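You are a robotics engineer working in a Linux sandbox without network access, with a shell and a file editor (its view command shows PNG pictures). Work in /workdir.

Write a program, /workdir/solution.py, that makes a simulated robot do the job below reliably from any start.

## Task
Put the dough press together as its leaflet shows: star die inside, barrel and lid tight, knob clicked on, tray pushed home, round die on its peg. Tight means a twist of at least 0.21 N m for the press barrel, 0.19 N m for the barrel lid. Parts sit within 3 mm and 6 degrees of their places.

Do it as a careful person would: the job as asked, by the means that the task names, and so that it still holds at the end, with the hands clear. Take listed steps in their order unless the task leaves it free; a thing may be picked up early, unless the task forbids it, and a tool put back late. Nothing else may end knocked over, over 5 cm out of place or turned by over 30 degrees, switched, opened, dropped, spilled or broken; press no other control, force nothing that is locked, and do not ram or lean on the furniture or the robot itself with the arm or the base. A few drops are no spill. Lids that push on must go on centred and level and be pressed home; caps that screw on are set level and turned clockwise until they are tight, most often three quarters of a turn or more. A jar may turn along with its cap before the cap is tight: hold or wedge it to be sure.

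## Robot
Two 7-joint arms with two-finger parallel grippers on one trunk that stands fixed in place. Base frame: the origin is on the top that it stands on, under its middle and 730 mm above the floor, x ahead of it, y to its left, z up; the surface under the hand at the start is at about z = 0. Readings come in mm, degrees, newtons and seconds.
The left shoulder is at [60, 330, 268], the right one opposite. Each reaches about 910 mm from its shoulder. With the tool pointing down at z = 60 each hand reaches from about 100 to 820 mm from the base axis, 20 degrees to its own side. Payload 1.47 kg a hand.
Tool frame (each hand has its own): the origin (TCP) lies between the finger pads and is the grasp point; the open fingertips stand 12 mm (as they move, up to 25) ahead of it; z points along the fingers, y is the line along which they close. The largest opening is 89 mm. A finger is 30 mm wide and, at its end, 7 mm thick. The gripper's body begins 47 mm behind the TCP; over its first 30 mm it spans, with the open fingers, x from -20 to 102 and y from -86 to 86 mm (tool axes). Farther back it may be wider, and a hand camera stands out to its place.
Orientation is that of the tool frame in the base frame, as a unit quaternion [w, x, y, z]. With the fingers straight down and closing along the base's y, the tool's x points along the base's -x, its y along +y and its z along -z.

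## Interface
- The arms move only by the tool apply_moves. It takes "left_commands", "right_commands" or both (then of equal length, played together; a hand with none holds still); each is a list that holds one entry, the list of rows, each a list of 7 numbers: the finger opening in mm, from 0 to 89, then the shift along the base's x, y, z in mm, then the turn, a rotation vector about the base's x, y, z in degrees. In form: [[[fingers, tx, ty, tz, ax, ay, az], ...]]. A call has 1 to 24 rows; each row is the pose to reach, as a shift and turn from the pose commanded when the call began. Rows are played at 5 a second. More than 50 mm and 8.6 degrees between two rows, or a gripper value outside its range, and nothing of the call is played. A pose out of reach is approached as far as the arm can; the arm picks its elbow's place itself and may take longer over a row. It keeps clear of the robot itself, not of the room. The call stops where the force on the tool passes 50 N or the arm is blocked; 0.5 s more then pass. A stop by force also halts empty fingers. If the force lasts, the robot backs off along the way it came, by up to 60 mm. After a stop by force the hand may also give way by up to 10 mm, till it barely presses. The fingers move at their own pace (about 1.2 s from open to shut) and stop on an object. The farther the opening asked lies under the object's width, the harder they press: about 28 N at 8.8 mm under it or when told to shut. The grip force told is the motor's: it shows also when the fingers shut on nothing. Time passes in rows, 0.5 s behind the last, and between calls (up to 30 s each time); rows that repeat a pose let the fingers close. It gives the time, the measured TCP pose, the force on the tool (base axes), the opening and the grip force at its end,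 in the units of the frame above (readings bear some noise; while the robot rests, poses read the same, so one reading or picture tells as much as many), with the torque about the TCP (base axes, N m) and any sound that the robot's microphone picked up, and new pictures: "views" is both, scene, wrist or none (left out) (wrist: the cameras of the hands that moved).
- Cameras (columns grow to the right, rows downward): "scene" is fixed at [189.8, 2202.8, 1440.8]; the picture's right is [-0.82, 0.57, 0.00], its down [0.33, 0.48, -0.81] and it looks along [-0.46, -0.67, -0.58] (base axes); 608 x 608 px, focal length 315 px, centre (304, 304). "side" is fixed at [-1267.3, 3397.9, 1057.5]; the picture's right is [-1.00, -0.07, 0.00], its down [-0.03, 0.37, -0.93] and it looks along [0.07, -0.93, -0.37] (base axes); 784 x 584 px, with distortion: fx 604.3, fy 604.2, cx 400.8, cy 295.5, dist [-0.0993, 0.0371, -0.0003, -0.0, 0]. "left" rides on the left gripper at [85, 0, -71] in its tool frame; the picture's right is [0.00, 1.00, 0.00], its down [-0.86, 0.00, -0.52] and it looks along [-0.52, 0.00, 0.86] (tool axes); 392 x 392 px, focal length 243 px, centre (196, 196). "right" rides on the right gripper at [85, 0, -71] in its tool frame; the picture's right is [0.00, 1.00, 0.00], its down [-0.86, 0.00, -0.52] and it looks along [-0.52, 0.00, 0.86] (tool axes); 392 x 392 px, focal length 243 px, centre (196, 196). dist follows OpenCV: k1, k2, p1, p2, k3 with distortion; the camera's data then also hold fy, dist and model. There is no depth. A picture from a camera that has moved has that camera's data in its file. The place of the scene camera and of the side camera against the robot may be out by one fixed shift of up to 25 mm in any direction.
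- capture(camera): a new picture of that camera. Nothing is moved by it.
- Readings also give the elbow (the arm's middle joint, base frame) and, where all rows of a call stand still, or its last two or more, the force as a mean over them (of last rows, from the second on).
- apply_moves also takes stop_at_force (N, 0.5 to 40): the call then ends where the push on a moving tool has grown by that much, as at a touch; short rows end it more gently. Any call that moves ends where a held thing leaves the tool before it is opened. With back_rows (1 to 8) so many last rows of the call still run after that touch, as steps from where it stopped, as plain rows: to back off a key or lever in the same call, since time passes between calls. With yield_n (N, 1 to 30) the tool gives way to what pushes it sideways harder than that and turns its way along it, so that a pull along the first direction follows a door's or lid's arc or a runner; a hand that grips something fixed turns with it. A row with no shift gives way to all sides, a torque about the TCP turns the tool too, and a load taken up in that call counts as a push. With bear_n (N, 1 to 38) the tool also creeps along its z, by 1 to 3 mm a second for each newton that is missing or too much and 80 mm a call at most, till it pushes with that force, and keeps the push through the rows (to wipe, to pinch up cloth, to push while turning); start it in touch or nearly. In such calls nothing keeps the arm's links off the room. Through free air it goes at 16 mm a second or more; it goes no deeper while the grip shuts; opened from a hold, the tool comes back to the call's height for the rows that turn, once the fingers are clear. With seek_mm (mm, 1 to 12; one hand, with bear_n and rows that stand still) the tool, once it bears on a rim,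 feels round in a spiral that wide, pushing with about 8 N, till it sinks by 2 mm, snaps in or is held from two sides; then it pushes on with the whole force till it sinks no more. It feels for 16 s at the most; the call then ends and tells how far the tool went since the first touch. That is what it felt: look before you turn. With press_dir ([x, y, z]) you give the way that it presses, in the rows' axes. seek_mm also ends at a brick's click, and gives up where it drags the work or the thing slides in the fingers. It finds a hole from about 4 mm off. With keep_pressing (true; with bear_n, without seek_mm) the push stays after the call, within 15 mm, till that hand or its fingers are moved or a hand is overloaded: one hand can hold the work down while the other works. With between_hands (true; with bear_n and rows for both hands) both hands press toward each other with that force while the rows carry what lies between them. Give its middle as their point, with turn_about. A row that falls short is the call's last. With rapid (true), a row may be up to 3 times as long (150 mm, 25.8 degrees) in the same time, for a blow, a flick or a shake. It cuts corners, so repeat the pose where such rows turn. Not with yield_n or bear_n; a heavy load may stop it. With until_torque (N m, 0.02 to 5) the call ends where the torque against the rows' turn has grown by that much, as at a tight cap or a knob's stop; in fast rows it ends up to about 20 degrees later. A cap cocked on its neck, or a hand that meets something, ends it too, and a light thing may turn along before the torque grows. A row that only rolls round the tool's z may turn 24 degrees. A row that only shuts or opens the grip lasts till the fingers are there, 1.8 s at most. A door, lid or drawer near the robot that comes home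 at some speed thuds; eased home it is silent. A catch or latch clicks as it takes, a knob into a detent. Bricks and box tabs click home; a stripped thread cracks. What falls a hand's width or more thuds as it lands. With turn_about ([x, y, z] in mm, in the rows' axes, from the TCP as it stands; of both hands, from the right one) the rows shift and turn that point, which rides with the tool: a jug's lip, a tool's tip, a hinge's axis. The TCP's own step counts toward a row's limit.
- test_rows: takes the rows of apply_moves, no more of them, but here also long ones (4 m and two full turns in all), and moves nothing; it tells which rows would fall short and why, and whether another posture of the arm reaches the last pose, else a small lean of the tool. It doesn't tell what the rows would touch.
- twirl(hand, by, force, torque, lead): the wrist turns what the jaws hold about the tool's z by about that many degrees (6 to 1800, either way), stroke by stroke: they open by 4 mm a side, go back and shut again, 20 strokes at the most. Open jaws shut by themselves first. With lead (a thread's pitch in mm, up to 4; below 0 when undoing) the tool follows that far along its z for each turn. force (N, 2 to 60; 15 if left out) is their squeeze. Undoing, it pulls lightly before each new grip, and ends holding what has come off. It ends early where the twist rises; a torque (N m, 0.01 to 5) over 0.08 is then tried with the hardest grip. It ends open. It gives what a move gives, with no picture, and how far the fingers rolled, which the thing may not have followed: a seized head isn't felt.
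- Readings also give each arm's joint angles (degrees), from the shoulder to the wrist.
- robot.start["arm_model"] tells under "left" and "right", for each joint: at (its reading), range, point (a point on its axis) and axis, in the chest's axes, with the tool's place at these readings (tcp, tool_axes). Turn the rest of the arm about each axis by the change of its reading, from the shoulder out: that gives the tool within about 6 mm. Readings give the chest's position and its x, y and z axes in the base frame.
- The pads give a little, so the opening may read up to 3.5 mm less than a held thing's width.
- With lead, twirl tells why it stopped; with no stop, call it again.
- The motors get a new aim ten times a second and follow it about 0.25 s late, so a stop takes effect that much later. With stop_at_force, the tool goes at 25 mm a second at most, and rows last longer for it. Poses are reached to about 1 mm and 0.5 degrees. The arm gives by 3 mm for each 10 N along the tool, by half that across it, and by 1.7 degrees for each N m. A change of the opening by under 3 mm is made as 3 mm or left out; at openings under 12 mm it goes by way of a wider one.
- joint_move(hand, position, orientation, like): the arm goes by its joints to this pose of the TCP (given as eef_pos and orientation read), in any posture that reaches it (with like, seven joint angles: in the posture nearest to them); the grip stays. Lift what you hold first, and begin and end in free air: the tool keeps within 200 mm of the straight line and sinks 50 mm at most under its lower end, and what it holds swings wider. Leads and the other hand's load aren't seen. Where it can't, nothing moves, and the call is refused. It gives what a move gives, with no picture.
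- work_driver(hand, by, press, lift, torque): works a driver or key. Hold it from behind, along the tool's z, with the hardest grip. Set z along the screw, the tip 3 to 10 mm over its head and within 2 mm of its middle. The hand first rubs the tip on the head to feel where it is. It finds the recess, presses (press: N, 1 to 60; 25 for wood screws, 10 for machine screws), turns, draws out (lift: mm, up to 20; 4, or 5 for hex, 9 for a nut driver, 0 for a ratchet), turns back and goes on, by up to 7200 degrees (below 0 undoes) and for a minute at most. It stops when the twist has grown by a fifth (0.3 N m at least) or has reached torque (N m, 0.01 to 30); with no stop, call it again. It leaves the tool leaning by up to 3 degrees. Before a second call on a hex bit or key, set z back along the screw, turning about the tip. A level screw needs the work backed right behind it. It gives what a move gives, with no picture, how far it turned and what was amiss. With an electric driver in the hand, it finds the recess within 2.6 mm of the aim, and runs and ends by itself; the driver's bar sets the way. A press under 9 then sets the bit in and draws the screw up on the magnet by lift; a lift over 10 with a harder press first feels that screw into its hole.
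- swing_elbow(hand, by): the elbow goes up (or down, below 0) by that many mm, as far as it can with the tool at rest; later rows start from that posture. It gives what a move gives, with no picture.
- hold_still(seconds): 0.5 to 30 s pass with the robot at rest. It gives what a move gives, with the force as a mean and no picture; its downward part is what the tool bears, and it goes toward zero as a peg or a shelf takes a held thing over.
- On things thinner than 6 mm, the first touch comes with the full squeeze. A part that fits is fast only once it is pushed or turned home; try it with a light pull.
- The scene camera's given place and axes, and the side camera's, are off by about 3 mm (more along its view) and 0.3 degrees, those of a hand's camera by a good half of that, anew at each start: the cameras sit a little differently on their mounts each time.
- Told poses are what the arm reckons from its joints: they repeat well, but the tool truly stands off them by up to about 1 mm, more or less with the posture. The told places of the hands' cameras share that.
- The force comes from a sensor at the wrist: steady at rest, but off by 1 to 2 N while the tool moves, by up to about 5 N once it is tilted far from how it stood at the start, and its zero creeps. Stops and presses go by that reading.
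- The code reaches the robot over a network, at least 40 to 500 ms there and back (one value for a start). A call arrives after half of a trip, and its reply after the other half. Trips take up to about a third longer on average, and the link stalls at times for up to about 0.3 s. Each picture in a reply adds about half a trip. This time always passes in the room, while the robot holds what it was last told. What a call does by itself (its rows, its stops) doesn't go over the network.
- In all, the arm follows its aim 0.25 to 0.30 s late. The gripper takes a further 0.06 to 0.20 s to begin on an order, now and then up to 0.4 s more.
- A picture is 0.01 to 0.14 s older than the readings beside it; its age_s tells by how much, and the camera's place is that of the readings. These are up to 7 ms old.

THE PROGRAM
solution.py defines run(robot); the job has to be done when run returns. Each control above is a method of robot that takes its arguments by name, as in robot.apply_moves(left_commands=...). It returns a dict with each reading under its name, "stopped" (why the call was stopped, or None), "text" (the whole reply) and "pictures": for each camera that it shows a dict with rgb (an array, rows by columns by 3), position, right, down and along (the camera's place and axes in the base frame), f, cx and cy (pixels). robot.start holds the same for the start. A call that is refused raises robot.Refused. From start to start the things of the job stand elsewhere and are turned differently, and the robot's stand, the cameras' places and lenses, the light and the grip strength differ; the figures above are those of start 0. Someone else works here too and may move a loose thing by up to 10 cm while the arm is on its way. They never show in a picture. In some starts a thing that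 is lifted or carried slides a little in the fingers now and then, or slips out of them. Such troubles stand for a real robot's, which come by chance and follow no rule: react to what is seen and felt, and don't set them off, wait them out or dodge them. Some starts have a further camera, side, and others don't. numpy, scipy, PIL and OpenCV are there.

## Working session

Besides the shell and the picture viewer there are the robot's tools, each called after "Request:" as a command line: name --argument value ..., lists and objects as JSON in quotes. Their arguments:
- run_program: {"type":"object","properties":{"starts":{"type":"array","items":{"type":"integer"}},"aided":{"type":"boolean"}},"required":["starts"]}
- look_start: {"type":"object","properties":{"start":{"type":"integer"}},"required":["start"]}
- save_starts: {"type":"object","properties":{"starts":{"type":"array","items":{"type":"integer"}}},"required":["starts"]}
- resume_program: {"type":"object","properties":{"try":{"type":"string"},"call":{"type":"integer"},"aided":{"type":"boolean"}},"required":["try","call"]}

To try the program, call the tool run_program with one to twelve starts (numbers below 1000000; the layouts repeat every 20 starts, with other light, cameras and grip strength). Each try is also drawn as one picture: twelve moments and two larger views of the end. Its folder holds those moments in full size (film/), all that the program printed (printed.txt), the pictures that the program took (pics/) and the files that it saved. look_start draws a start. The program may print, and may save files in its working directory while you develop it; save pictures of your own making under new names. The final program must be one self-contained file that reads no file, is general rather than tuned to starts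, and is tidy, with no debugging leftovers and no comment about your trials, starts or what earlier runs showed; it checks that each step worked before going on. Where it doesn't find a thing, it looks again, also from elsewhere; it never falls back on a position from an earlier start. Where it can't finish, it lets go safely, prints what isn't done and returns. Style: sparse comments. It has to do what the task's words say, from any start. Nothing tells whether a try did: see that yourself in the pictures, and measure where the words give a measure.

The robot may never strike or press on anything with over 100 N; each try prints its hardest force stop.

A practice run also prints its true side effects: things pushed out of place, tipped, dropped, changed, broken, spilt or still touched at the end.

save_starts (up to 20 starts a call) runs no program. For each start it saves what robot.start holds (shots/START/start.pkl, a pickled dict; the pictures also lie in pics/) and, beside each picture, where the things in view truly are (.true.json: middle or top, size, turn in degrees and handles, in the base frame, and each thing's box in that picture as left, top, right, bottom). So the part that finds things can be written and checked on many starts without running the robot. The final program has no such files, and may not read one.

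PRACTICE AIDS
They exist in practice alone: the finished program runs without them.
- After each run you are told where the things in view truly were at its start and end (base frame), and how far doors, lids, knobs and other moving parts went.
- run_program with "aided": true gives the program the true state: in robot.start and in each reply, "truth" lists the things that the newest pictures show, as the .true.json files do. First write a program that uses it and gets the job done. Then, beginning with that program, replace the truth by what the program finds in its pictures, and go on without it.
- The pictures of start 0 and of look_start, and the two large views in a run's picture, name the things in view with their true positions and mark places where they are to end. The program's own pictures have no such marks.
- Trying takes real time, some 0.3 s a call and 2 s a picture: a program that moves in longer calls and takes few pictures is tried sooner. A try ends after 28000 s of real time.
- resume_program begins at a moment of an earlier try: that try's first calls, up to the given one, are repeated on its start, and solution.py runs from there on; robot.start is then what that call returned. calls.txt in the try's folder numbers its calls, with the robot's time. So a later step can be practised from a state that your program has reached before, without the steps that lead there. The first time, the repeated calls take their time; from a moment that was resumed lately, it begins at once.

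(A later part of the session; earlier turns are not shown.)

```bash
cd /workdir && sed -n 1,520p solution.py
```

```text
"""Assemble the dough press in the leaflet's order, guided by the two wrist cameras and by touch."""
import itertools
from contextlib import suppress
from dataclasses import dataclass
from functools import partial

import cv2
import numpy as np
from scipy.ndimage import map_coordinates
from scipy.optimize import least_squares
from scipy.spatial.transform import Rotation

X, Y, Z = np.eye(3)
HANDS = ("left", "right")
DOWN = np.diag([-1.0, 1.0, -1.0])
CAMERA_AT = np.array([85.0, 0.0, -71.0])
CAMERA_ALONG = np.array([-0.515, 0.0, 0.857])


class Trouble(Exception):
    """A step went wrong; it may be tried again."""


class Awkward(Trouble):
    """A part can't be taken as needed where it is."""


class Refusal(Trouble):
    """The robot would not take a call."""


class Blocked(Trouble):
    """An arm has no clear way."""


class Missing(Trouble):
    """A part is nowhere to be seen."""


def turn(axis, degrees):
    return Rotation.from_rotvec(np.radians(degrees) * np.asarray(axis, float)).as_matrix()


def rotvec(R):
    return np.degrees(Rotation.from_matrix(R).as_rotvec())


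def norm(v):
    return np.linalg.norm(v, axis=-1)


def heading(v):
    return float(np.degrees(np.arctan2(v[1], v[0])))


def wrap(angle, period=360.0):
    return (angle + period / 2) % period - period / 2


def tip_reach(opening):
    """How far the fingertips stand ahead of the TCP."""
    return float(np.interp(opening, [0, 12, 25, 43, 56, 70, 89], [24.2, 25.0, 25.0, 23.8, 21.5, 18.4, 12.4]))


@dataclass
class Pose:
    p: np.ndarray
    R: np.ndarray

    def __mul__(self, other):
        return Pose(self.at(other.p), self.R @ other.R)

    def at(self, points):
        return np.asarray(points, float) @ self.R.T + self.p

    def inverse(self):
        return Pose(-self.p @ self.R, self.R.T)

    def shifted(self, by):
        return Pose(self.p + by, self.R)

    def backed(self, by):
        return self.shifted(-by * self.R[:, 2])

    @property
    def tilt(self):
        return float(np.degrees(np.arccos(np.clip(self.R[2, 2], -1, 1))))


def upright(x=0.0, y=0.0, yaw=0.0, z=0.0):
    return Pose(np.array([x, y, z], float), turn(Z, yaw))


# Shapes, each a list of convex pieces in the part's own frame (origin under its foot, z up)

def lathe(*rings):
    a = np.linspace(0, 2 * np.pi, 40, endpoint=False)
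    return np.vstack([np.c_[r * np.cos(a), r * np.sin(a), np.full(len(a), z)] for r, z in rings])


def slab(x0, x1, y0, y1, z0, z1, corner=0.0):
    points = []
    for k, (x, y) in enumerate([(x1 - corner, y1 - corner), (x0 + corner, y1 - corner),
                                (x0 + corner, y0 + corner), (x1 - corner, y0 + corner)]):
        for a in np.radians(90 * k + np.linspace(0, 90, 4 if corner else 1)):
            points += [[x + corner * np.cos(a), y + corner * np.sin(a), z] for z in (z0, z1)]
    return np.array(points)


def spokes(*radii):
    return np.stack([lathe((r, 0))[::2] for r in np.linspace(*radii, 12)], 1)


@dataclass
class Part:
    """lies: the tilts at which it can rest; face: its flat top; cavity: lines across the rim of its open side."""
    colour: str
    pieces: list
    width: float
    height: float
    lies: tuple
    face: np.ndarray = None
    cavity: np.ndarray = None

    @property
    def middle(self):
        return self.height / 2 * Z

    @property
    def points(self):
        return np.vstack([(p + np.roll(p, len(p) * k // 8, 0))[::7] / 2 for p in self.pieces for k in (0, 1, 2, 4)])

    def at(self, pose):
        return [pose.at(piece) for piece in self.pieces]

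    def lowest(self, pose):
        return np.vstack(self.at(pose))[:, 2].min()

    def resting(self, R):
        """Its pose on the table, turned so, with its middle over the origin."""
        return Pose(-R @ self.middle * [1, 1, 0] - self.lowest(Pose(0 * Z, R)) * Z, R)


STAR_DIE, BARREL, PLUNGER, LID, KNOB, TRAY, ROUND_DIE = STEPS = (
    "star die", "press barrel", "plunger", "barrel lid", "palm knob", "catch tray", "round die")
DIE = [lathe((20.6, 0), (21.2, 11))], 43, 12, (0, 90), lathe((21.2, 11))
PARTS = {
    STAR_DIE: Part("yellow", *DIE),
    BARREL: Part("orange", [lathe((29.4, 0), (29.4, 24)), lathe((23, 10), (23, 85)), lathe((22, 80), (22, 104))],
                 47, 105, (0, 95, 180)),
    PLUNGER: Part("red", [lathe((12, 0), (16.7, 3.7), (17, 15.5)), lathe((5.6, 5), (5.6, 112)),
                          lathe((4, 100), (4, 123), (2, 125))], 12, 125, (0, 96)),
    LID: Part("purple", [lathe((28, 0), (27.8, 17), (27.2, 19.5))], 56, 20, (0, 90, 180), lathe((26, 19.5)),
              spokes(26, 16)),
    KNOB: Part("red", [lathe((12, 0), (18, 4), (19.7, 10), (20.2, 15), (19.5, 20), (16.5, 25), (10, 28.3), (3, 30))],
               41, 30, (0, 109, 170)),
    TRAY: Part("yellow", [np.vstack([slab(-57.3, 57.3, -27.8, 27.8, 24, 25, 7.5),
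                                     slab(-55.2, 55.2, -27.6, 27.6, 0, 1, 7.5)])],
               56, 26, (0, 90, 180), slab(-57.3, 57.3, -27.8, 27.8, 25, 25, 7.5),
               np.array([np.linspace([x, 26 * s, 26], [x, 10 * s, 26], 12)
                         for x in range(-40, 41, 10) for s in (1, -1)])),
    ROUND_DIE: Part("green", *DIE),
}


def resting_poses(name):
    part = PARTS[name]
    turns = [turn(Y, tilt) for tilt in part.lies] + [turn(X, 90)] * (name == TRAY)
    return [part.resting(R) for R in turns]


def settled(name, pose):
    """The pose on the table that the part takes by turning as little as it can."""
    up = pose.R[2]
    ups = [turn(Z, heading(up)) @ turn(Y, tilt) @ Z for tilt in PARTS[name].lies]
    nearest = max([X, -X, Y, -Y, Z, -Z] if name == TRAY else ups, key=up.dot)
    axis = np.cross(nearest, up)
    return PARTS[name].resting(pose.R @ turn(axis / max(norm(axis), 1e-9), np.degrees(np.arcsin(norm(axis)))))


# The stand's frame: origin on the table under the neck, x toward the leaflet
PLATE_TOP, DECK_TOP, NECK_TOP, PEG_TOP = 12.0, 72.0, 87.0, 40.0
PEG = np.array([-30.0, -104.0, 0.0])
STAND = [slab(-83.7, 58.5, -142.7, 74.0, 0.5, 10.2, 4.5), slab(-82.2, 57.0, -141.2, 72.5, 0, 11.7, 3.5),
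         slab(-35, 41, -62.2, 63.2, 64.5, 72.1), lathe((25.5, 72), (25.5, NECK_TOP)),
         slab(-32, 38, 46, 58, 12, 72), slab(-32, 38, -58, -46, 12, 72)]
FITTINGS = [lathe((4, 0), (4, PEG_TOP)) + PEG, slab(-78, 41, 29, 38, 12, 20), slab(-78, 41, -38, -29, 12, 20)]
# Keep-out zone over the other kit on the bench
NEXT_KIT = [slab(-142, -40, 458, 1200, 0, 24), slab(-40, 60, 461, 1200, 0, 62), slab(60, 140, 475, 1200, 0, 138),
            slab(140, 400, 480, 1200, 0, 280)]


@dataclass
class Seat:
    """Where a part's foot ends up in the stand's frame.

    entry: the foot's height where the part first meets the press; slack: how far over its place it may be let go;
    feeler: the opening with which the fingertips can feel its top."""
    x: float
    y: float
    z: float
    entry: float
    slack: float = 2.0
    feeler: float = 0.0

    def pose(self, yaw=0.0):
        return upright(self.x, self.y, yaw, self.z)


SEATS = {STAR_DIE: Seat(0, 0, 84, NECK_TOP), BARREL: Seat(0, 0, 75, 96, 7.5, 34), PLUNGER: Seat(0, 0, 96, 180, 15),
         LID: Seat(0, 0, 166, 221, 7.5, 30), KNOB: Seat(0, 0, 209, 221, 7), TRAY: Seat(-22, 0, PLATE_TOP, 20),
         ROUND_DIE: Seat(*PEG[:2], PLATE_TOP, PEG_TOP, 10, 18)}

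# The leaflet's frame: origin under the middle of its foot; it leans back by 30 degrees
LEAN = np.tan(np.radians(30))
LEAFLET_PLAN = np.array([[LEAN * z, y, z] for y in (-152, -48) for z in (14, 75)])


# Vision

HUES = {"red": (2, 11), "orange": (22, 9), "yellow": (45, 11), "green": (133, 25),
        "blue": (222, 14), "purple": (265, 18)}


@dataclass
class Blob:
    """beside: which outline points have another colour next to them; hidden: the share of the outline out of view."""
    area: int
    centre: np.ndarray
    outline: np.ndarray
    beside: np.ndarray
    hidden: float


class View:
    """One wrist picture: its camera, its coloured blobs and their sub-pixel outlines. The screens may hide things."""

    def __init__(self, picture, tool, opening, fix=None, screens=()):
        axes = np.array([picture["right"], picture["down"], picture["along"]], float).T
        self.told = Pose(np.array(picture["position"], float), Rotation.from_matrix(axes).as_matrix())
        self.camera = self.told * fix if fix else self.told
        self.f, self.middle = float(picture["f"]), np.array([picture["cx"], picture["cy"]]) - 0.5
        self.tool = tool
        rgb = np.asarray(picture["rgb"], np.float32)[..., :3]
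        top = rgb.max(2)
        grey = rgb[(top - rgb.min(2) < 0.3 * top) & (top > 50) & (top < 250)]
        if len(grey) > 500:
            rgb = rgb / np.median(grey / grey.mean(1, keepdims=True), 0) * (160 / np.percentile(grey, 70))
        self.rgb = cv2.GaussianBlur(rgb.astype(np.float32), (0, 0), 0.7)
        self.hue, self.saturation, self.value = cv2.split(cv2.cvtColor(self.rgb, cv2.COLOR_RGB2HSV))
        self.coloured = (self.saturation > 0.3) & (self.saturation * self.value > 16)
        self.blind = self.finger_mask(opening)
        self.screens, self.screened = screens, self.paint(screens)
        self.cache = {}

    def project(self, points, camera=None):
        c = camera or self.camera
        d = (np.asarray(points, float) - c.p) @ c.R
        return self.middle + self.f * d[..., :2] / np.maximum(d[..., 2:], 8.0)

    def ray(self, pixel):
        way = self.camera.R @ np.r_[(pixel - self.middle) / self.f, 1]
        return way / norm(way)

    def on_level(self, pixel, z):
        way = self.ray(pixel)
        return self.camera.p + way * (z - self.camera.p[2]) / min(way[2], -0.02)

    def scale(self, point):
        """Millimetres to a pixel at this point."""
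        return norm(point - self.camera.p) / self.f

    def sample(self, image, points):
        pixels = self.project(points)
        return map_coordinates(image.astype(float), [pixels[..., 1], pixels[..., 0]], order=1, mode="nearest")

    def paint(self, pieces):
        mask = np.zeros(self.hue.shape, np.uint8)
        for piece in pieces:
            hull = cv2.convexHull(np.clip(self.project(piece), -4000, 4000).astype(np.float32))
            cv2.fillConvexPoly(mask, np.round(hull * 8).astype(np.int32), 1, shift=3)
        return mask > 0

    def finger_mask(self, opening):
        tip, g = tip_reach(opening), opening / 2
        pieces = [slab(-16, 16, g, g + 8, tip - 15, tip), slab(-16, 16, g, g + 15, tip - 52, tip - 13),
                  slab(-16, 16, g - 3, g + 25, tip - 75, tip - 45), slab(-9, 9, g, g + 48, tip - 90, tip - 55)]
        near = self.paint([self.tool.at(p * [1, s, 1]) for p in pieces for s in (1, -1)])
        near = cv2.dilate(near.astype(np.uint8), np.ones((17, 17), np.uint8)) > 0
        dark = (self.value < 62) & (self.saturation * self.value < 14)
        mask = (near & dark).astype(np.uint8)
        mask = cv2.dilate(cv2.morphologyEx(mask, cv2.MORPH_OPEN, np.ones((3, 3), np.uint8)), np.ones((9, 9), np.uint8))
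        mask[:3], mask[-14:], mask[:, :3], mask[:, -3:] = 1, 1, 1, 1
        return mask > 0

    def mask(self, colour):
        hue, spread = HUES[colour]
        return self.coloured & (np.abs(wrap(self.hue - hue)) < spread)

    def blobs(self, colour):
        if colour not in self.cache:
            mask = cv2.morphologyEx(self.mask(colour).astype(np.uint8), cv2.MORPH_OPEN, np.ones((3, 3), np.uint8))
            contours, _ = cv2.findContours(mask, cv2.RETR_EXTERNAL, cv2.CHAIN_APPROX_NONE)
            self.cache[colour] = [self.blob(c[:, 0]) for c in contours
                                  if cv2.contourArea(c) >= 30 and not self.is_shade(c, colour)]
        return self.cache[colour]

    def is_shade(self, contour, colour):
        """Whether this is only a darker or lighter patch on something of the next colour."""
        ring = cv2.drawContours(np.zeros(self.hue.shape, np.uint8), [contour], 0, 1, 7)
        ring = (cv2.drawContours(ring, [contour], 0, 0, -1) > 0) & ~self.blind & ~self.mask(colour)
        akin = ring & (self.saturation > 0.6) & (np.abs(wrap(self.hue - HUES[colour][0])) < 25)
        return akin.sum() > 0.4 * ring.sum()

    def blob(self, contour):
        points = contour.astype(float)
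        moments = cv2.moments(contour)
        centre = np.array([moments["m10"], moments["m01"]]) / moments["m00"]
        along = np.roll(points, -3, 0) - np.roll(points, 3, 0)
        out = np.c_[-along[:, 1], along[:, 0]] / np.maximum(norm(along), 1e-6)[:, None]
        steps = np.arange(-4.0, 3.6, 0.5)
        line = points[:, None] + steps[:, None] * out[:, None]
        rgb = np.stack([map_coordinates(self.rgb[..., k], [line[..., 1], line[..., 0]], order=1, mode="nearest")
                        for k in range(3)], -1)
        chroma = rgb - rgb.mean(-1, keepdims=True)
        inner, outer = chroma[:, :4].mean(1), chroma[:, -2:].mean(1)
        contrast = norm(inner - outer)
        level = np.einsum("nsk,nk->ns", chroma - outer[:, None], inner - outer) / np.maximum(contrast, 1)[:, None] ** 2
        edge = steps[3] + 0.5 * (np.clip((level[:, 3:] - 0.2) / 0.6, 0, 1).sum(1) - 0.5)
        seen = ~self.blind[contour[:, 1], contour[:, 0]]
        good = seen & (contrast > 8)
        return Blob(int(moments["m00"]), centre, (points + edge[:, None] * out)[good], norm(outer[good]) > 20,
                    1 - seen.mean())

    def misfit(self, pixels, pieces, camera=None):
        """Signed distance, in pixels, from the silhouette of these pieces."""
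        best = np.full(len(pixels), np.inf)
        for piece in pieces:
            flat = self.project(piece, camera)
            hull = flat[cv2.convexHull(flat.astype(np.float32), returnPoints=False)[:, 0]]
            edges = np.roll(hull, -1, 0) - hull
            normals = np.c_[edges[:, 1], -edges[:, 0]] / np.maximum(norm(edges), 1e-9)[:, None]
            best = np.minimum(best, (pixels @ normals.T - (hull * normals).sum(1)).max(1))
        return best


# Kinematics and clearance

# Balls that cover the right arm at its zero readings, from its foot: link, x, y, z, radius
ARM_BALLS = np.array([
    (0, 0, 0, 200, 52), (0, 0, 15, 267, 62), (1, 0, 85, 267, 58), (1, 0, 85, 330, 52), (1, 0, 60, 385, 52),
    (1, 0, 10, 420, 55), (2, 0, 0, 470, 50), (2, 25, 5, 520, 52), (2, 52, 15, 560, 72), (3, 52, -75, 560, 75),
    (3, 25, -85, 610, 38), (3, 0, -70, 650, 38), (3, -25, 0, 640, 46), (3, -25, 0, 680, 47), (3, -25, 0, 725, 46),
    (4, -25, 0, 775, 44), (4, -25, -35, 815, 40), (4, -25, -70, 855, 36), (4, -25, -70, 904, 45),
    (5, -25, 0, 904, 42), (5, -65, 0, 905, 48), (5, -101, 0, 895, 44), (5, -101, 0, 945, 42),
    (5, -101, 0, 985, 40)], float)
GRIPPER_BALLS = np.array([(0, 0, -5, 42), (0, 50, -55, 40), (0, -50, -55, 40), (0, 0, -90, 55), (0, 0, -150, 48),
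                          (90, 0, -84, 28), (-46, 0, -98, 27)], float)
# The robot keeps its fingers off its own pedestals as if they were wide open
OPEN_TIPS = np.array([(x, y, 8) for x in (-12, 12) for y in (-48, 48)], float)
# The camera post between the arms
POST_FOOT = [lathe((54, 0), (54, 62)), lathe((40, 62), (40, 90)), slab(-100, 70, -25, 25, 88, 107)]
POST = [-22, 0, 107], [-120, 0, 800], 34
# The joint angles within which the arms are kept
COMFORT = np.array([[-80, -62, -85, 15, -115, -25, -170], [125, 85, 85, 178, 115, 155, 170]], float)
LINK = np.r_[ARM_BALLS[:, 0], np.full(len(GRIPPER_BALLS), 7)].astype(int)
RADII = np.r_[ARM_BALLS[:, 4], GRIPPER_BALLS[:, 3]]


def hand_balls(opening):
    """Balls that cover the gripper and its camera in the tool frame: x, y, z, radius."""
    tip, g = tip_reach(opening), opening / 2
    side = [(x, g + 3.5, tip - z, 3.8) for x in (-12, -4, 4, 12) for z in (4, 11)]
    side += [(x, g + 7.5, tip - z, 8) for x in (-8, 8) for z in (21, 33, 45)]
    side += [(0, g + 16, tip - 50, 11), (0, g + 27, tip - 64, 11), (0, g + 38, tip - 80, 11), (0, g + 24, -80, 12),
             (3, 27, -75, 27), (0, 15, -102, 37), (0, 8, -135, 41), (0, 48, -168, 13)]
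    side += [(x, y, -58, 12) for x in (-10, 17) for y in (13, 39)]
    middle = [(0, 0, -166, 42), (-46, 0, -98, 26), (90, 0, -84, 25), (58, 0, -110, 14)]
    return np.array(side + [(x, -y, z, r) for x, y, z, r in side] + middle, float)


class Arm:
    def __init__(self, start, hand):
        model = start["arm_model"][hand]
        chest = Pose(np.array(start["chest position"], float), np.array(start["chest axes"], float).T)
        self.low, self.high = np.array(model["range"], float).T
        self.set_axes(chest.at(model["point"]), np.array(model["axis"], float) @ chest.R.T)
        tool_axes = Rotation.from_matrix(chest.R @ np.array(model["tool_axes"], float).T).as_matrix()
        R, t = (a[0] for a in self.frames(-np.array(model["at"], float)))
        self.set_axes(np.einsum("jab,jb->ja", R, self.point) + t, np.einsum("jab,jb->ja", R, self.axis))
        self.tcp = Pose(t[6], R[6]) * Pose(chest.at(model["tcp"]), tool_axes)
        self.foot = self.point[0] * [1, 1, 0]
        self.inward = -np.sign(self.foot[1])
        self.centres = np.vstack([ARM_BALLS[:, 1:4] * [1, self.inward, 1] + self.foot,
                                  self.tcp.at(GRIPPER_BALLS[:, :3])])

    def set_axes(self, point, axis):
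        self.point, self.axis = point, axis / norm(axis)[:, None]
        self.skew = np.array([np.cross(np.eye(3), a) for a in self.axis])

    def frames(self, q):
        q = np.radians(np.atleast_2d(q))[..., None, None]
        steps = np.eye(3) + np.sin(q) * self.skew + (1 - np.cos(q)) * (self.skew @ self.skew)
        moves = self.point - np.einsum("njab,jb->nja", steps, self.point)
        R, t = [steps[:, 0]], [moves[:, 0]]
        for j in range(1, 7):
            t.append(t[-1] + np.einsum("nab,nb->na", R[-1], moves[:, j]))
            R.append(R[-1] @ steps[:, j])
        return np.stack(R, 1), np.stack(t, 1)

    def tool(self, q):
        R, t = self.frames(q)
        return R[:, 6] @ self.tcp.p + t[:, 6], R[:, 6] @ self.tcp.R

    def balls(self, q):
        R, t = self.frames(q)
        link = np.minimum(LINK, 6)
        return np.einsum("nmab,mb->nma", R[:, link], self.centres) + t[:, link]

    def seed(self, p, swivel):
        q = np.tile([0.0, -5, 0, 125, 0, 60, 0], (len(p), 1))
        q[:, 0] = self.inward * np.degrees(np.arctan2(*(p - self.foot)[:, 1::-1].T)) - swivel
        q[:, 2] = swivel
        return q

    def solve(self, p, axes, q, rounds=25):
        """Joint angles for many poses at once, the third joint kept as in q; and which were reached."""
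        q, free = np.array(q, float), [0, 1, 3, 4, 5]
        for _ in range(rounds):
            R, t = self.frames(q)
            at, z = R[:, 6] @ self.tcp.p + t[:, 6], R[:, 6] @ self.tcp.R[:, 2]
            error = np.concatenate([(p - at) / 300, axes[:, :, 2] - z], 1)
            if np.abs(error).max() < 3e-4:
                break
            spin = np.einsum("njab,jb->nja", R[:, free], self.axis[free])
            pivot = np.einsum("njab,jb->nja", R[:, free], self.point[free]) + t[:, free]
            J = np.concatenate([np.cross(spin, at[:, None] - pivot) / 300, np.cross(spin, z[:, None])], 2)
            step = np.linalg.solve(J @ J.transpose(0, 2, 1) + 5e-4 * np.eye(5), J @ error[..., None])[..., 0]
            q[:, free] += np.degrees(step / np.maximum(1, np.abs(step).max(1, keepdims=True) / 0.5))
            q[:, :6] = np.clip(q[:, :6], self.low[:6], self.high[:6])
        now = self.tool(q)[1]
        roll = np.degrees(np.arctan2((axes[:, :, 0] * now[:, :, 1]).sum(1), (axes[:, :, 0] * now[:, :, 0]).sum(1)))
        q[:, 6] = wrap(q[:, 6] + roll * np.sign(self.axis[6] @ self.tcp.R[:, 2]))
        return q, norm(error) < 3e-3

    def strain(self, q):
        """How awkward a posture is."""
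        room = np.minimum(q - self.low, self.high - q)
        return (np.maximum(0, 35 - room) ** 2).sum(1) / 150 + 100 * ((room < 7) | (q != np.clip(q, *COMFORT))).any(1) \
            + np.abs(q[:, 2]) / 60 + np.maximum(0, 25 - np.abs(q[:, 5])) / 5 + (np.abs(q[:, 4]) / 90) ** 2 \
            + np.maximum(0, -q[:, 1] - 45) / 10 + np.maximum(0, 45 - q[:, 3]) / 10


def solid_distance(points, pose, pieces):
    """Distance to convex pieces, each taken as its bounding box cut by its bounding cylinder."""
    local = (points - pose.p) @ pose.R
    radial = norm(local[..., :2])
    best = np.inf
    for piece in pieces:
        low, high = piece.min(0), piece.max(0)
        d = np.maximum(low - local, local - high)
        box = norm(np.maximum(d, 0)) + np.minimum(d.max(-1), 0)
        r = radial - norm(piece[:, :2]).max()
        tube = np.hypot(np.maximum(r, 0), np.maximum(d[..., 2], 0)) + np.minimum(np.maximum(r, d[..., 2]), 0)
        best = np.minimum(best, np.maximum(box, tube))
    return best


def rod_distance(points, a, b, radius):
    a, b = np.asarray(a, float), np.asarray(b, float)
    share = np.clip((points - a) @ (b - a) / ((b - a) @ (b - a)), 0, 1)
    return norm(points - a - share[..., None] * (b - a)) - radius


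class Bench:
    """What is known of the table: the stand, the leaflet and where each part is."""

    def __init__(self):
        self.stand = None
        self.leaflet = None
        self.parts = {}
        self.fitted = set()
        self.tumbled = set()
        self.under_leaflet = set()
        self.last_seen = {}

    def forget(self, name, near=None):
        """The part has to be looked for again; given a place near it, it may now be any way up."""
        pose = self.parts.pop(name, None)
        self.fitted.discard(name)
        if near is not None:
            self.tumbled.add(name)
            self.last_seen[name] = near * [1, 1, 0]
        elif pose is not None:
            self.last_seen[name] = pose.at(PARTS[name].middle) * [1, 1, 0]

    def screens(self):
        """What may hide a part: the foot of the post, and the pieces of the press that stand over its plate."""
        pieces = POST_FOOT + ([] if self.stand is None else [self.stand.at(piece) for piece in STAND[2:]])
        return pieces + [piece for name in self.fitted & {BARREL, LID} for piece in PARTS[name].at(self.parts[name])]

    def grounds(self, point):
        """The heights at which the table and the stand can bear a part whose middle is here."""
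        x, y, _ = self.stand.inverse().at(point)
        return [0] + [top for piece, top in ((STAND[1], PLATE_TOP), (STAND[2], DECK_TOP))
                      if piece[:, 0].min() < x < piece[:, 0].max() and piece[:, 1].min() < y < piece[:, 1].max()]

    def possible(self, name, pose):
        """Whether the part can be there without reaching into the table or the stand."""
        points = pose.at(PARTS[name].points)
        return points[:, 2].min() > -7 and solid_distance(points, self.stand, STAND[:3] + STAND[4:]).min() > -3.5

    def leaflet_distance(self, points, hollow=False):
        """Distance to the sheet and its prop. The hollows beside the prop count as solid unless a part lies there."""
        if self.leaflet is None:
            foot, prop = (420 if self.stand is None else self.stand.p[0] + 90) * X, 2000
        else:
            foot, prop = self.leaflet.p, 130 if hollow or self.under_leaflet - self.fitted else 220
        x, y, z = np.moveaxis(points - foot, -1, 0)
        before = (LEAN * z - x) / np.hypot(1, LEAN)
```

```bash
cd /workdir && grep -n "#" solution.py | sed -n 1,40p; echo; grep -n '"""' solution.py | sed -n 30,200p | cut -c1-170
```

```text
94:# Shapes, each a list of convex pieces in the part's own frame (origin under its foot, z up)
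181:# The stand's frame: origin on the table under the neck, x toward the leaflet
188:# Keep-out zone over the other kit on the bench
214:# The leaflet's frame: origin under the middle of its foot; it leans back by 30 degrees
219:# Vision
347:# Kinematics and clearance
349:# Balls that cover the right arm at its zero readings, from its foot: link, x, y, z, radius
359:# The robot keeps its fingers off its own pedestals as if they were wide open
361:# The camera post between the arms
364:# The joint angles within which the arms are kept
542:# Motion
547:# Costs from here on mean that a move can't be made
737:        # The other shoulder is best given its whole swing, but at a pinch only the room that it takes when parked
913:# Finding things
1107:# Looking round
1110:# Places to look at, from the stand
1113:# And round the robot's own feet
1305:# Picking up and setting down
1647:# The job
1649:# Heights of the fingertips over a round part's foot as it is put in place
1651:# Where the tray's middle is along its rails as it is set on the plate, and how far its ends are from the middle
1653:# How far from its place a part's top may be felt

553:    """A held part: its pose in the tool frame, its width there, how it can rest, and what fit_slide read at first."""
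566:    """Room between two arms' balls, for many postures of the first."""
575:    """The cost of working with so little room round the gripper."""
580:    """Both arms: readings, clearance-checked joint moves and straight moves."""
621:        """Rows count from the commanded pose, so keep track of it."""
639:        """Straight move; returns the last reply."""
651:        """Straight move through what should be free air; on the way down it is ready to meet something."""
662:        """Move toward the goal till something is in the way twice at one place. Returns whether anything was."""
684:        """Spare height of the gripper at many poses over the loose parts, even if shifted or lost on the press."""
706:        """Room between the gripper at many poses and the things on and round the table."""
716:        """How far to lift from each of these poses so as to be in the clear, or as near to it as the leaflet lets."""
725:        """Room between the arm and the room, itself and both pedestals, at many postures."""
744:        """For tracks of equally many poses: the best first posture of each, and the cost of following it."""
766:        """Index, first posture and cost of the track that suits this arm best."""
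772:        """For many postures: the room round the arm, and the same with its height over the loose parts counted in."""
779:        """The corners of a clear way through joint space: straight, over the top, or where two random trees meet.
781:        From a tight spot at either end the way has to gain so many mm of room for each degree."""
822:        """One joint move; where it is refused, two shorter ones; where it is stopped, back again."""
836:        """Short steps to this posture. None may swing a load's tilt wide, or the arm would take a way of its own."""
846:        """Go to this posture; where that can't be done, later plans keep away from it."""
861:        """Lift straight up into the clear, as far as the arm has room; a load under the deck is drawn out first."""
881:        """Fold the arm away on its own side, clear of the other arm's way to this posture and of its work there."""
920:    """A flat part's side may be too dark to show, so its outline may lie anywhere across that side."""
930:    """Misfit of the outlines in (view, blob) pairs; where another colour borders one, it may hide the part."""
940:    """How much of the part's silhouette lacks its colour."""
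948:    """Fit the first so many of x, y, yaw, z and the two tilts. Returns the pose and its misfit in mm."""
963:    """Fit the part in this resting pose, turned any way about the vertical."""
974:    """The point nearest to the lines of sight to these blobs, and how far they miss it."""
982:    """A lid or tray has the same outline both ways up; tell them by whether the face in view is the open one."""
997:    """The knob's outline tells little of how it is turned, but its socket shows as a dark spot."""
1013:    """The pose of a part that may lie any way up and on anything, from two views or more; and its misfit in mm."""
1039:    """How far a held part hangs below its guessed pose, or None where the view doesn't show it there."""
1059:    """The stand's pose as this view shows it, or None."""
1075:    """From several views of the stand: its pose, and how each camera truly sits on its hand."""
1092:    """The leaflet's pose, from the blue plan printed near its foot, and the misfit in mm."""
1118:    """Keeps the bench's model up to date from the wrist cameras."""
1125:        """A view of this point, by choice with the first of the leans; None where no camera gets there."""
1142:        """Blobs of the part's colour that are neither on the leaflet, nor in the kit next door, nor another part."""
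1162:        """The least doubtful pose of the part in this view, as (doubt, pose), or None."""
1181:        """Bring the loose parts up to date from this view; returns the names seen."""
1206:        """Find the stand, tune both cameras on it, and find the leaflet and the parts."""
1231:        """Look at these spots till the parts are all seen well."""
1240:        """Look from three sides at what a (view, blob) pair shows; take it for the part if its shape fits."""
1259:        """Look at these spots for a part that may have come to rest on anything and any way up."""
1271:        """Whether the plunger's stem stands out of the barrel, seen from two sides."""
1293:        """Look again; whether the part is about where it was."""
1315:    """The tool's pose in a part's frame, the part's width there, and how little the grasp is liked."""
1329:    """For a part in this pose: the lines the fingers can close along, and spots for the pads with its width there."""
1342:    """Grasps that keep the fingertips off the ground both in this pose and in that resting pose."""
1362:    """The pose in which to let go of a part so that it ends on its foot; a squat one falls the last of the way."""
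1368:    """Whether the gripper can come straight down to this grasp and shut without meeting the part elsewhere."""
1380:    """Room between two grippers that hold one part by these grasps, as one comes and as the other goes."""
1388:        """For tool poses near things: the posture over each, and the cost of going straight down from there."""
1403:        """The cheapest hand, grasp and posture over it; afterwards(hand, grasp) is the cost of what follows."""
1421:        """Move in to the goal and shut the fingers. Returns whether they now hold something of the right width."""
1428:        """Take the part by one of these grasps and lift it. Returns the hand, or None if it must be sought anew."""
1458:        """See whether the part has slid in the fingers since it was taken, and allow for it."""
1465:        """Open the fingers and leave the part in this pose."""
1471:        """Clear places on the table that these arms reach with ease, away from the kit next door; and their costs."""
1484:        """The best place to rest the load so that one of the (hand, grasp) pairs in then can take it again.
1486:        Returns its pose there, a posture over it, and the cost."""
1519:        """Take the part and set it on a free spot in this resting pose."""
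1530:        """Where the hands can meet in the air: the part's pose, the taker's grasp and each arm's posture before it."""
1552:        """Take a part that lies the wrong way up, pass it to the other hand and set it on its foot."""
1583:        """Straight ways along which the part can slide, the one that ends in the most open place first."""
1600:        """Press shut fingertips on a part that they can't get round, and draw it toward open table."""
1633:        """Bring the part a step nearer to standing on its foot where one of the pairs in then can take it."""
1658:    """Grasps for putting the part in place: from above, or across the tray with the fingertips over the rails."""
1676:        """The pose of the held part in the stand's frame."""
1680:        """How best to bring the load to its seat: its pose at the end, a posture to begin from, and the cost."""
1694:        """The tray is slid in as far as the gripper has room, if it can be till the plate bears it."""
1712:        """A few (hand, grasp) pairs by which the part can be put in place."""
1721:        """A barrel that fell may have knocked the star die off the neck; then that has to go on again first."""
1733:        """Find the part, set it right if need be, take it and bring it to the press. Returns the hand and its goal."""
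1756:        """Bring open fingers round a part that rests so high over its place. Returns the hand."""
1768:        """Have a round part rest on its seat. Returns the hand, whose fingers stand open round it."""
1790:        """Touch down with the fingertips on this point of the stand's frame. Returns how far over it they stopped."""
1799:        """How far a round part's top stands over its place."""
1805:        """Take the hand away, and count the part as fitted unless there is a fault."""
1839:        """Undo a part that stands so high over its place between the open fingers, and set it aside if it comes off."""
1857:        """Push the tray, its middle now at x, to its stop. Returns the hand and whether the tray is home."""
1892:        """Lower the tray's front onto the plate; where it lands on a rail, try a little to either side."""
1903:        """Fetch the tray, set its front on the plate and slide it between the rails. Returns how far along it is."""
1927:        """After trouble: put down what is held, look for the part anew, and plan a little differently from now on."""
1951:        """Leave nothing in the hands, and take them out of the way."""
```

```bash
cd /workdir && sed -n 1640,1981p solution.py
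```

```text
        with suppress(Awkward):
            if rest.tilt > 1:
                righting = [g for g in free_grasps(name, rest, righted(name, rest), (45, -45)) if g.width != COLLAR]
                return self.move(name, rest, list(itertools.product(HANDS, righting[-4:])))
        self.drag(name)


# The job

# Heights of the fingertips over a round part's foot as it is put in place
TIPS = {STAR_DIE: [4.5], BARREL: [62, 80], PLUNGER: [92], LID: [3], KNOB: [4], ROUND_DIE: [2.5]}
# Where the tray's middle is along its rails as it is set on the plate, and how far its ends are from the middle
MOUTH, TRAY_END = -120.0, 56.0
# How far from its place a part's top may be felt
LEEWAY = 2.2


def seating_grasps(name):
    """Grasps for putting the part in place: from above, or across the tray with the fingertips over the rails."""
    width = PARTS[name].width
    if name != TRAY:
        return [tips_at(height * Z, turn(Z, yaw) @ DOWN, width, 3 * k)
                for k, height in enumerate(TIPS[name]) for yaw in YAWS]
    grasps = []
    for end, x, lean, roll in itertools.product((0, 180), (-44, -33, -22), (-10, 0, 10, 20, 30), (0, 180)):
        tips = turn(Z, end) @ [x, 0, 11 + 15 * abs(np.sin(np.radians(lean)))]
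        grasps.append(tips_at(tips, turn(Z, end) @ turn(Y, -lean) @ DOWN @ turn(Z, roll), width))
    return grasps


class Job(Hands):
    def __init__(self, robot):
        super().__init__(robot)
        self.to_take_off = set()

    def foot(self, hand):
        """The pose of the held part in the stand's frame."""
        return self.bench.stand.inverse() * self.pose(hand) * self.load[hand].held

    def seating_plan(self, hand, load):
        """How best to bring the load to its seat: its pose at the end, a posture to begin from, and the cost."""
        if load.name == TRAY:
            return self.sliding_plan(hand, load)
        seat, grasp = SEATS[load.name], load.held.inverse()
        places = [self.bench.stand * seat.pose(yaw) for yaw in YAWS]
        poses = [place * grasp for place in places]
        balls = hand_balls(max(load.width + 14, 30))
        things = self.tool_gap(poses, balls[balls[:, 2] < -15], [load.name])
        lift = seat.entry + 35 - seat.z
        lift -= min(0, self.headroom(poses, self.tool_balls(hand, load), lift).min())
        best, q, cost = self.cheapest(hand, [[pose.shifted(lift * Z), pose] for pose in poses], crowding(things))
        return places[best], q, cost

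    def sliding_plan(self, hand, load):
        """The tray is slid in as far as the gripper has room, if it can be till the plate bears it."""
        grasp, stops = load.held.inverse(), np.linspace(MOUTH, SEATS[TRAY].x, 34)
        yaw = 180 * (grasp.at(tip_reach(load.width) * Z)[0] > 0)
        places = [self.bench.stand * upright(x, 0, yaw, PLATE_TOP) for x in stops]
        poses = [place * grasp for place in places]
        balls = hand_balls(load.width + 14)
        balls[balls[:, 2] < -30, 3] += 2.5
        room = np.minimum.accumulate(self.tool_gap(poses, balls, [TRAY]))
        last = max(int((room > 0.5).sum()) - 1, 0)
        q, cost = self.descents(hand, poses[:1], load.width, [TRAY], load)
        cost = cost[0] + self.postures(hand, [[poses[0], poses[last]]])[1][0] / 2
        cost += (len(stops) - last) / 8 + max(0, -72 - stops[last]) + BARRED * (stops[last] < -79)
        return places[last], q[0], cost

    def seating_cost(self, name, hand, grasp):
        return self.seating_plan(hand, Load(name, grasp.inverse(), grasp.width, upright()))[2]

    def uses(self, name):
        """A few (hand, grasp) pairs by which the part can be put in place."""
        grasps, pairs = seating_grasps(name), []
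        grasps = grasps if name == TRAY else grasps[::len(grasps) // 8]
        for hand in HANDS:
            costs = [self.seating_cost(name, hand, grasp) for grasp in grasps]
            pairs += [(hand, grasps[k]) for k in np.argsort(costs)[:8] if costs[k] < BARRED]
        return pairs

    def mind_die(self):
        """A barrel that fell may have knocked the star die off the neck; then that has to go on again first."""
        bench = self.bench
        if BARREL in bench.tumbled and STAR_DIE in bench.fitted:
            ring = bench.parts[STAR_DIE].at(lathe((17, 11)))
            view = self.look_at(ring.mean(0), 250, leans=(15, 0))
            bench.tumbled.remove(BARREL)
            if view and view.sample(view.mask(PARTS[STAR_DIE].colour) | view.blind, ring).mean() < 0.75:
                bench.forget(STAR_DIE, bench.stand.p)
        if STAR_DIE not in bench.fitted:
            self.fit(STAR_DIE)

    def fetch(self, name):
        """Find the part, set it right if need be, take it and bring it to the press. Returns the hand and its goal."""
        for _ in range(8):
            try:
                pose = self.locate(name)
                grounds = [0] if name == TRAY else self.bench.grounds(pose.p)
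                if pose.tilt > 3 or np.abs(pose.p[2] - grounds).min() > 3:
                    raise Awkward(f"the {name} does not stand on its foot")
                if name == BARREL:
                    self.mind_die()
                hand = self.pick(name, seating_grasps(name), partial(self.seating_cost, name))
            except Awkward:
                self.straighten(name, self.uses(name))
                continue
            if hand:
                place, q, cost = self.seating_plan(hand, self.load[hand])
                if cost < BARRED:
                    self.travel(hand, q)
                    self.check_hold(hand)
                    return hand, place
                self.set_down(hand, self.uses(name))
        raise Trouble(f"the {name} could not be taken")

    def surround(self, name, height):
        """Bring open fingers round a part that rests so high over its place. Returns the hand."""
        grasp = seating_grasps(name)[0]
        load = Load(name, grasp.inverse(), grasp.width, upright())
        hand, place, q, cost = min(((hand, *self.seating_plan(hand, load)) for hand in HANDS), key=lambda plan: plan[3])
        if cost >= BARRED:
            raise Blocked(f"there was no way to the {name}")
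        self.travel(hand, q, grasp.opening + 2)
        self.go(hand, (place * grasp).shifted((height + 45) * Z))
        self.touch(hand, (place * grasp).shifted(height * Z), 8, 5)
        return hand

    def lower(self, name):
        """Have a round part rest on its seat. Returns the hand, whose fingers stand open round it."""
        seat = SEATS[name]
        off = (self.bench.stand * seat.pose()).inverse() * self.locate(name)
        if norm(off.p[:2]) < 5 and abs(off.p[2]) < seat.slack + 3 and off.tilt < 8 and name not in self.to_take_off:
            return self.surround(name, max(off.p[2], 0))
        hand, place = self.fetch(name)
        load = self.load[hand]
        for feeling_round in (False, True) * 2:
            if feeling_round:
                self.play(hand, np.zeros((3, 6)), bear_n=8, seek_mm=5)
                self.go(hand, self.aim[hand].shifted(2 * Z))
            else:
                self.go(hand, (place * load.held.inverse()).shifted((seat.entry + 18 - seat.z) * Z))
            self.touch(hand, self.aim[hand].shifted((seat.z - 12 - self.foot(hand).p[2]) * Z))
            self.check_hold(hand)
            tips_on_neck = name == STAR_DIE and self.pose(hand).p[2] - tip_reach(load.width) < NECK_TOP + 1
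            if self.foot(hand).p[2] < seat.z + seat.slack or tips_on_neck:
                self.let_go(hand, place)
                return hand
        raise Trouble(f"the {name} did not go down into its place")

    def feel(self, hand, top, R, opening):
        """Touch down with the fingertips on this point of the stand's frame. Returns how far over it they stopped."""
        goal = tips_at(self.bench.stand.at(top), R, opening)
        self.go(hand, Pose(np.r_[self.aim[hand].p[:2], goal.p[2] + 22], self.aim[hand].R))
        self.grip(hand, opening)
        self.go(hand, goal.shifted(18 * Z))
        self.touch(hand, goal.shifted(-6 * Z), step=1.5)
        return self.pose(hand).p[2] - goal.p[2]

    def standing_out(self, hand, name):
        """How far a round part's top stands over its place."""
        seat, axes = SEATS[name], self.aim[hand].R
        R = turn(Z, heading(axes[:, 1]) - 90) @ DOWN
        return self.feel(hand, seat.pose().at(PARTS[name].height * Z), R, seat.feeler)

    def conclude(self, hand, name, fault):
        """Take the hand away, and count the part as fitted unless there is a fault."""
        self.go(hand, self.aim[hand].shifted(25 * Z))
        self.bench.parts[name] = self.bench.stand * SEATS[name].pose()
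        if fault:
            self.rise(hand)
            self.bench.forget(name, self.pose(hand).p)
            self.to_take_off |= {name} - {BARREL, LID}
            raise Trouble(f"the {name} {fault}")
        self.bench.fitted.add(name)

    def drop_in(self, name):
        hand = self.lower(name)
        self.conclude(hand, name, abs(self.standing_out(hand, name)) > LEEWAY and "does not sit in its place")

    def twirl(self, hand, by, **options):
        text = self.call("twirl", hand=hand, by=by, force=15, lead=float(np.copysign(3, by)), **options)["text"]
        self.aimed(hand)
        self.opening[hand] = self.width(hand)
        return text

    def screw_on(self, name):
        hand = self.lower(name)
        grasp, opening = self.aim[hand], self.opening[hand]
        tight = any("rose to the torque" in self.twirl(hand, 1100, torque=0.35) for _ in range(2))
        height = self.standing_out(hand, name)
        fault = abs(height) > LEEWAY or not tight
        if fault:
            self.go(hand, self.aim[hand].shifted(5 * Z))
            self.grip(hand, opening)
            self.touch(hand, grasp.shifted(-3 * Z))
            self.unscrew(hand, name, height)
        self.conclude(hand, name, fault and "did not screw down tight")

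    def unscrew(self, hand, name, height):
        """Undo a part that stands so high over its place between the open fingers, and set it aside if it comes off."""
        held = self.pose(hand).inverse() * self.bench.stand * SEATS[name].pose().shifted(height * Z)
        if "still held" in self.twirl(hand, -1500):
            self.grip(hand, PARTS[name].width - GRIP)
            self.load[hand] = Load(name, held, self.width(hand), upright())
            self.bench.forget(name)
            raise Trouble(f"the {name} had to be taken off again")

    def click_on(self, name):
        hand, clicked = self.lower(name), False
        height = self.standing_out(hand, name)
        for force in (33, 36, 40):
            if not clicked and -3 < height < 6:
                clicked = "snap" in self.line(hand, self.aim[hand].shifted(-30 * Z), 1.5, stop_at_force=force)["text"]
                height = self.standing_out(hand, name)
        self.conclude(hand, name, abs(height) > (3.0 if clicked else 1.2) and "did not click on")

    def push_home(self, x):
        """Push the tray, its middle now at x, to its stop. Returns the hand and whether the tray is home."""
        stand, home, balls, options = self.bench.stand, SEATS[TRAY].x, hand_balls(0), []
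        rim = SEATS[TRAY].pose().at([-TRAY_END, 0, PARTS[TRAY].height])

        def behind(x, lean, roll):
            R = turn(Y, -lean) @ DOWN @ turn(Z, roll)
            corner = FINGERTIPS[np.argmax(FINGERTIPS @ R[0])] @ R.T
            return stand * tips_at(np.array([x - TRAY_END - corner[0], 0, 30 - corner[2]]), R, 0)

        for first, last, roll in itertools.product((-10, 0, 10, 20), (8, 16, 25), range(0, 360, 45)):
            poses = [behind(*step, roll) for step in np.linspace([x - 9, first], [home, last], 6)]
            feeling = tips_at(stand.at(rim), poses[-1].R, 0)
            room = self.tool_gap(poses + [feeling], balls[balls[:, 2] < -15], [TRAY]).min()
            cost = crowding(room) + abs(last - first) / 15 + 2 * (roll % 90 > 0) + 2 * (roll % 180 > 0)
            options.append((cost, poses[0], poses[-1]))
        extra, starts, ends = zip(*sorted(options, key=lambda option: option[0])[:30])
        plans = []
        for hand in HANDS:
            q, cost = self.descents(hand, starts, 0, [TRAY])
            cost += extra + self.postures(hand, list(zip(starts, ends)))[1] + 3 * (hand in self.parked)
            plans += zip(cost, itertools.repeat(hand), q, starts, ends)
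        cost, hand, q, start, end = min(plans, key=lambda plan: plan[0])
        if cost >= BARRED:
            raise Trouble("there was no room to push the tray home")
        self.travel(hand, q, 0)
        self.go(hand, start.shifted(30 * Z))
        if self.touch(hand, start, step=4):
            return hand, False
        self.touch(hand, end.shifted(6 * stand.R[:, 0]), 8, 3)
        tips = (stand.inverse() * self.pose(hand)).at(FINGERTIPS + tip_reach(0) * Z)
        short = home - TRAY_END - tips[:, 0].max()
        self.go(hand, self.aim[hand].shifted(-4 * stand.R[:, 0]))
        return hand, -4 < short < 2.8 and abs(self.feel(hand, rim, end.R, 0)) < 2.5

    def between_rails(self, hand):
        """Lower the tray's front onto the plate; where it lands on a rail, try a little to either side."""
        for side in (0, 1.5, -1.5, 0, 3, -3):
            self.go(hand, self.aim[hand].shifted((PLATE_TOP + 14 - self.foot(hand).p[2]) * Z))
            front = max(self.foot(hand).at([TRAY_END * X, -TRAY_END * X]), key=lambda end: end[0])
            self.go(hand, self.aim[hand].shifted((side - front[1]) * self.bench.stand.R[:, 1]))
            self.line(hand, self.aim[hand].shifted(-18 * Z), 1.5, stop_at_force=4)
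            if self.foot(hand).p[2] < PLATE_TOP + 3.5:
                return
        raise Trouble("the tray did not go down between its rails")

    def start_tray(self):
        """Fetch the tray, set its front on the plate and slide it between the rails. Returns how far along it is."""
        (hand, place), stand = self.fetch(TRAY), self.bench.stand
        way = stand.R[:, 0]
        reach = (place.p - stand.p) @ way
        mouth = (place * self.load[hand].held.inverse()).shifted((MOUTH - reach) * way)
        self.go(hand, mouth.shifted(24 * Z))
        self.check_hold(hand)
        self.between_rails(hand)
        self.touch(hand, self.aim[hand].shifted((reach - MOUTH) * way + Z), 8, 3)
        x = self.foot(hand).p[0]
        if x < min(reach - 5, -80):
            raise Trouble("the tray caught on its rails")
        self.let_go(hand, stand * upright(x, 0, 0, PLATE_TOP))
        self.go(hand, self.aim[hand].backed(35))
        return x

    def slide_in(self, name):
        pose = self.bench.stand.inverse() * self.locate(name)
        x, y, z = pose.p - PLATE_TOP * Z
        on_rails = x > -86 and abs(y) < 4 and abs(z) < 3 and pose.tilt < 4 and abs(pose.R[1, 0]) < 0.1
        hand, home = self.push_home(x if on_rails else self.start_tray())
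        self.conclude(hand, name, not home and "is not home")

    def recover(self, name):
        """After trouble: put down what is held, look for the part anew, and plan a little differently from now on."""
        self.whim += 2
        self.call("hold_still", seconds=2.0)
        for hand in HANDS:
            self.aimed(hand)
        for hand, load in list(self.load.items()):
            if load:
                self.set_down(hand)
                self.bench.forget(load.name, self.pose(hand).p)
        self.bench.forget(name)

    def fit(self, name):
        steps = {BARREL: self.screw_on, LID: self.screw_on, KNOB: self.click_on, TRAY: self.slide_in}
        troubles, self.whim, self.shunned = [], 0.0, []
        while len(troubles) < 12 and sum(isinstance(trouble, Missing) for trouble in troubles) < 2:
            try:
                if troubles:
                    self.recover(name)
                return steps.get(name, self.drop_in)(name)
            except Trouble as trouble:
                troubles.append(trouble)
        raise troubles[-1]

    def withdraw(self):
        """Leave nothing in the hands, and take them out of the way."""
        for hand in HANDS:
            for _ in range(3):
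                try:
                    self.aimed(hand)
                    if self.load[hand]:
                        self.put_away(hand)
                    self.park(hand, self.joints(other(hand)))
                    break
                except Trouble:
                    self.whim += 2

    def put_away(self, hand):
        try:
            self.set_down(hand)
        except Trouble:
            if self.load[hand]:
                self.touch(hand, self.aim[hand].shifted(-self.aim[hand].p[2] * Z), step=4)
                self.let_go(hand, self.pose(hand) * self.load[hand].held)


def run(robot):
    job = Job(robot)
    try:
        job.survey()
        for name in STEPS:
            job.fit(name)
    except Trouble as trouble:
        undone = ", ".join(name for name in STEPS if name not in job.bench.fitted)
        print(f"Stopped, as {trouble}. Not fitted: {undone}.")
    job.withdraw()
```

```bash
cd /workdir && mkdir -p dev_bak7 && cp solution.py dev_bak7/solution_final.py && cp dev/p*.py dev_bak7/ && md5sum solution.py
```

```text
534587079d7d00bed243cc81db4dd791  solution.py
```

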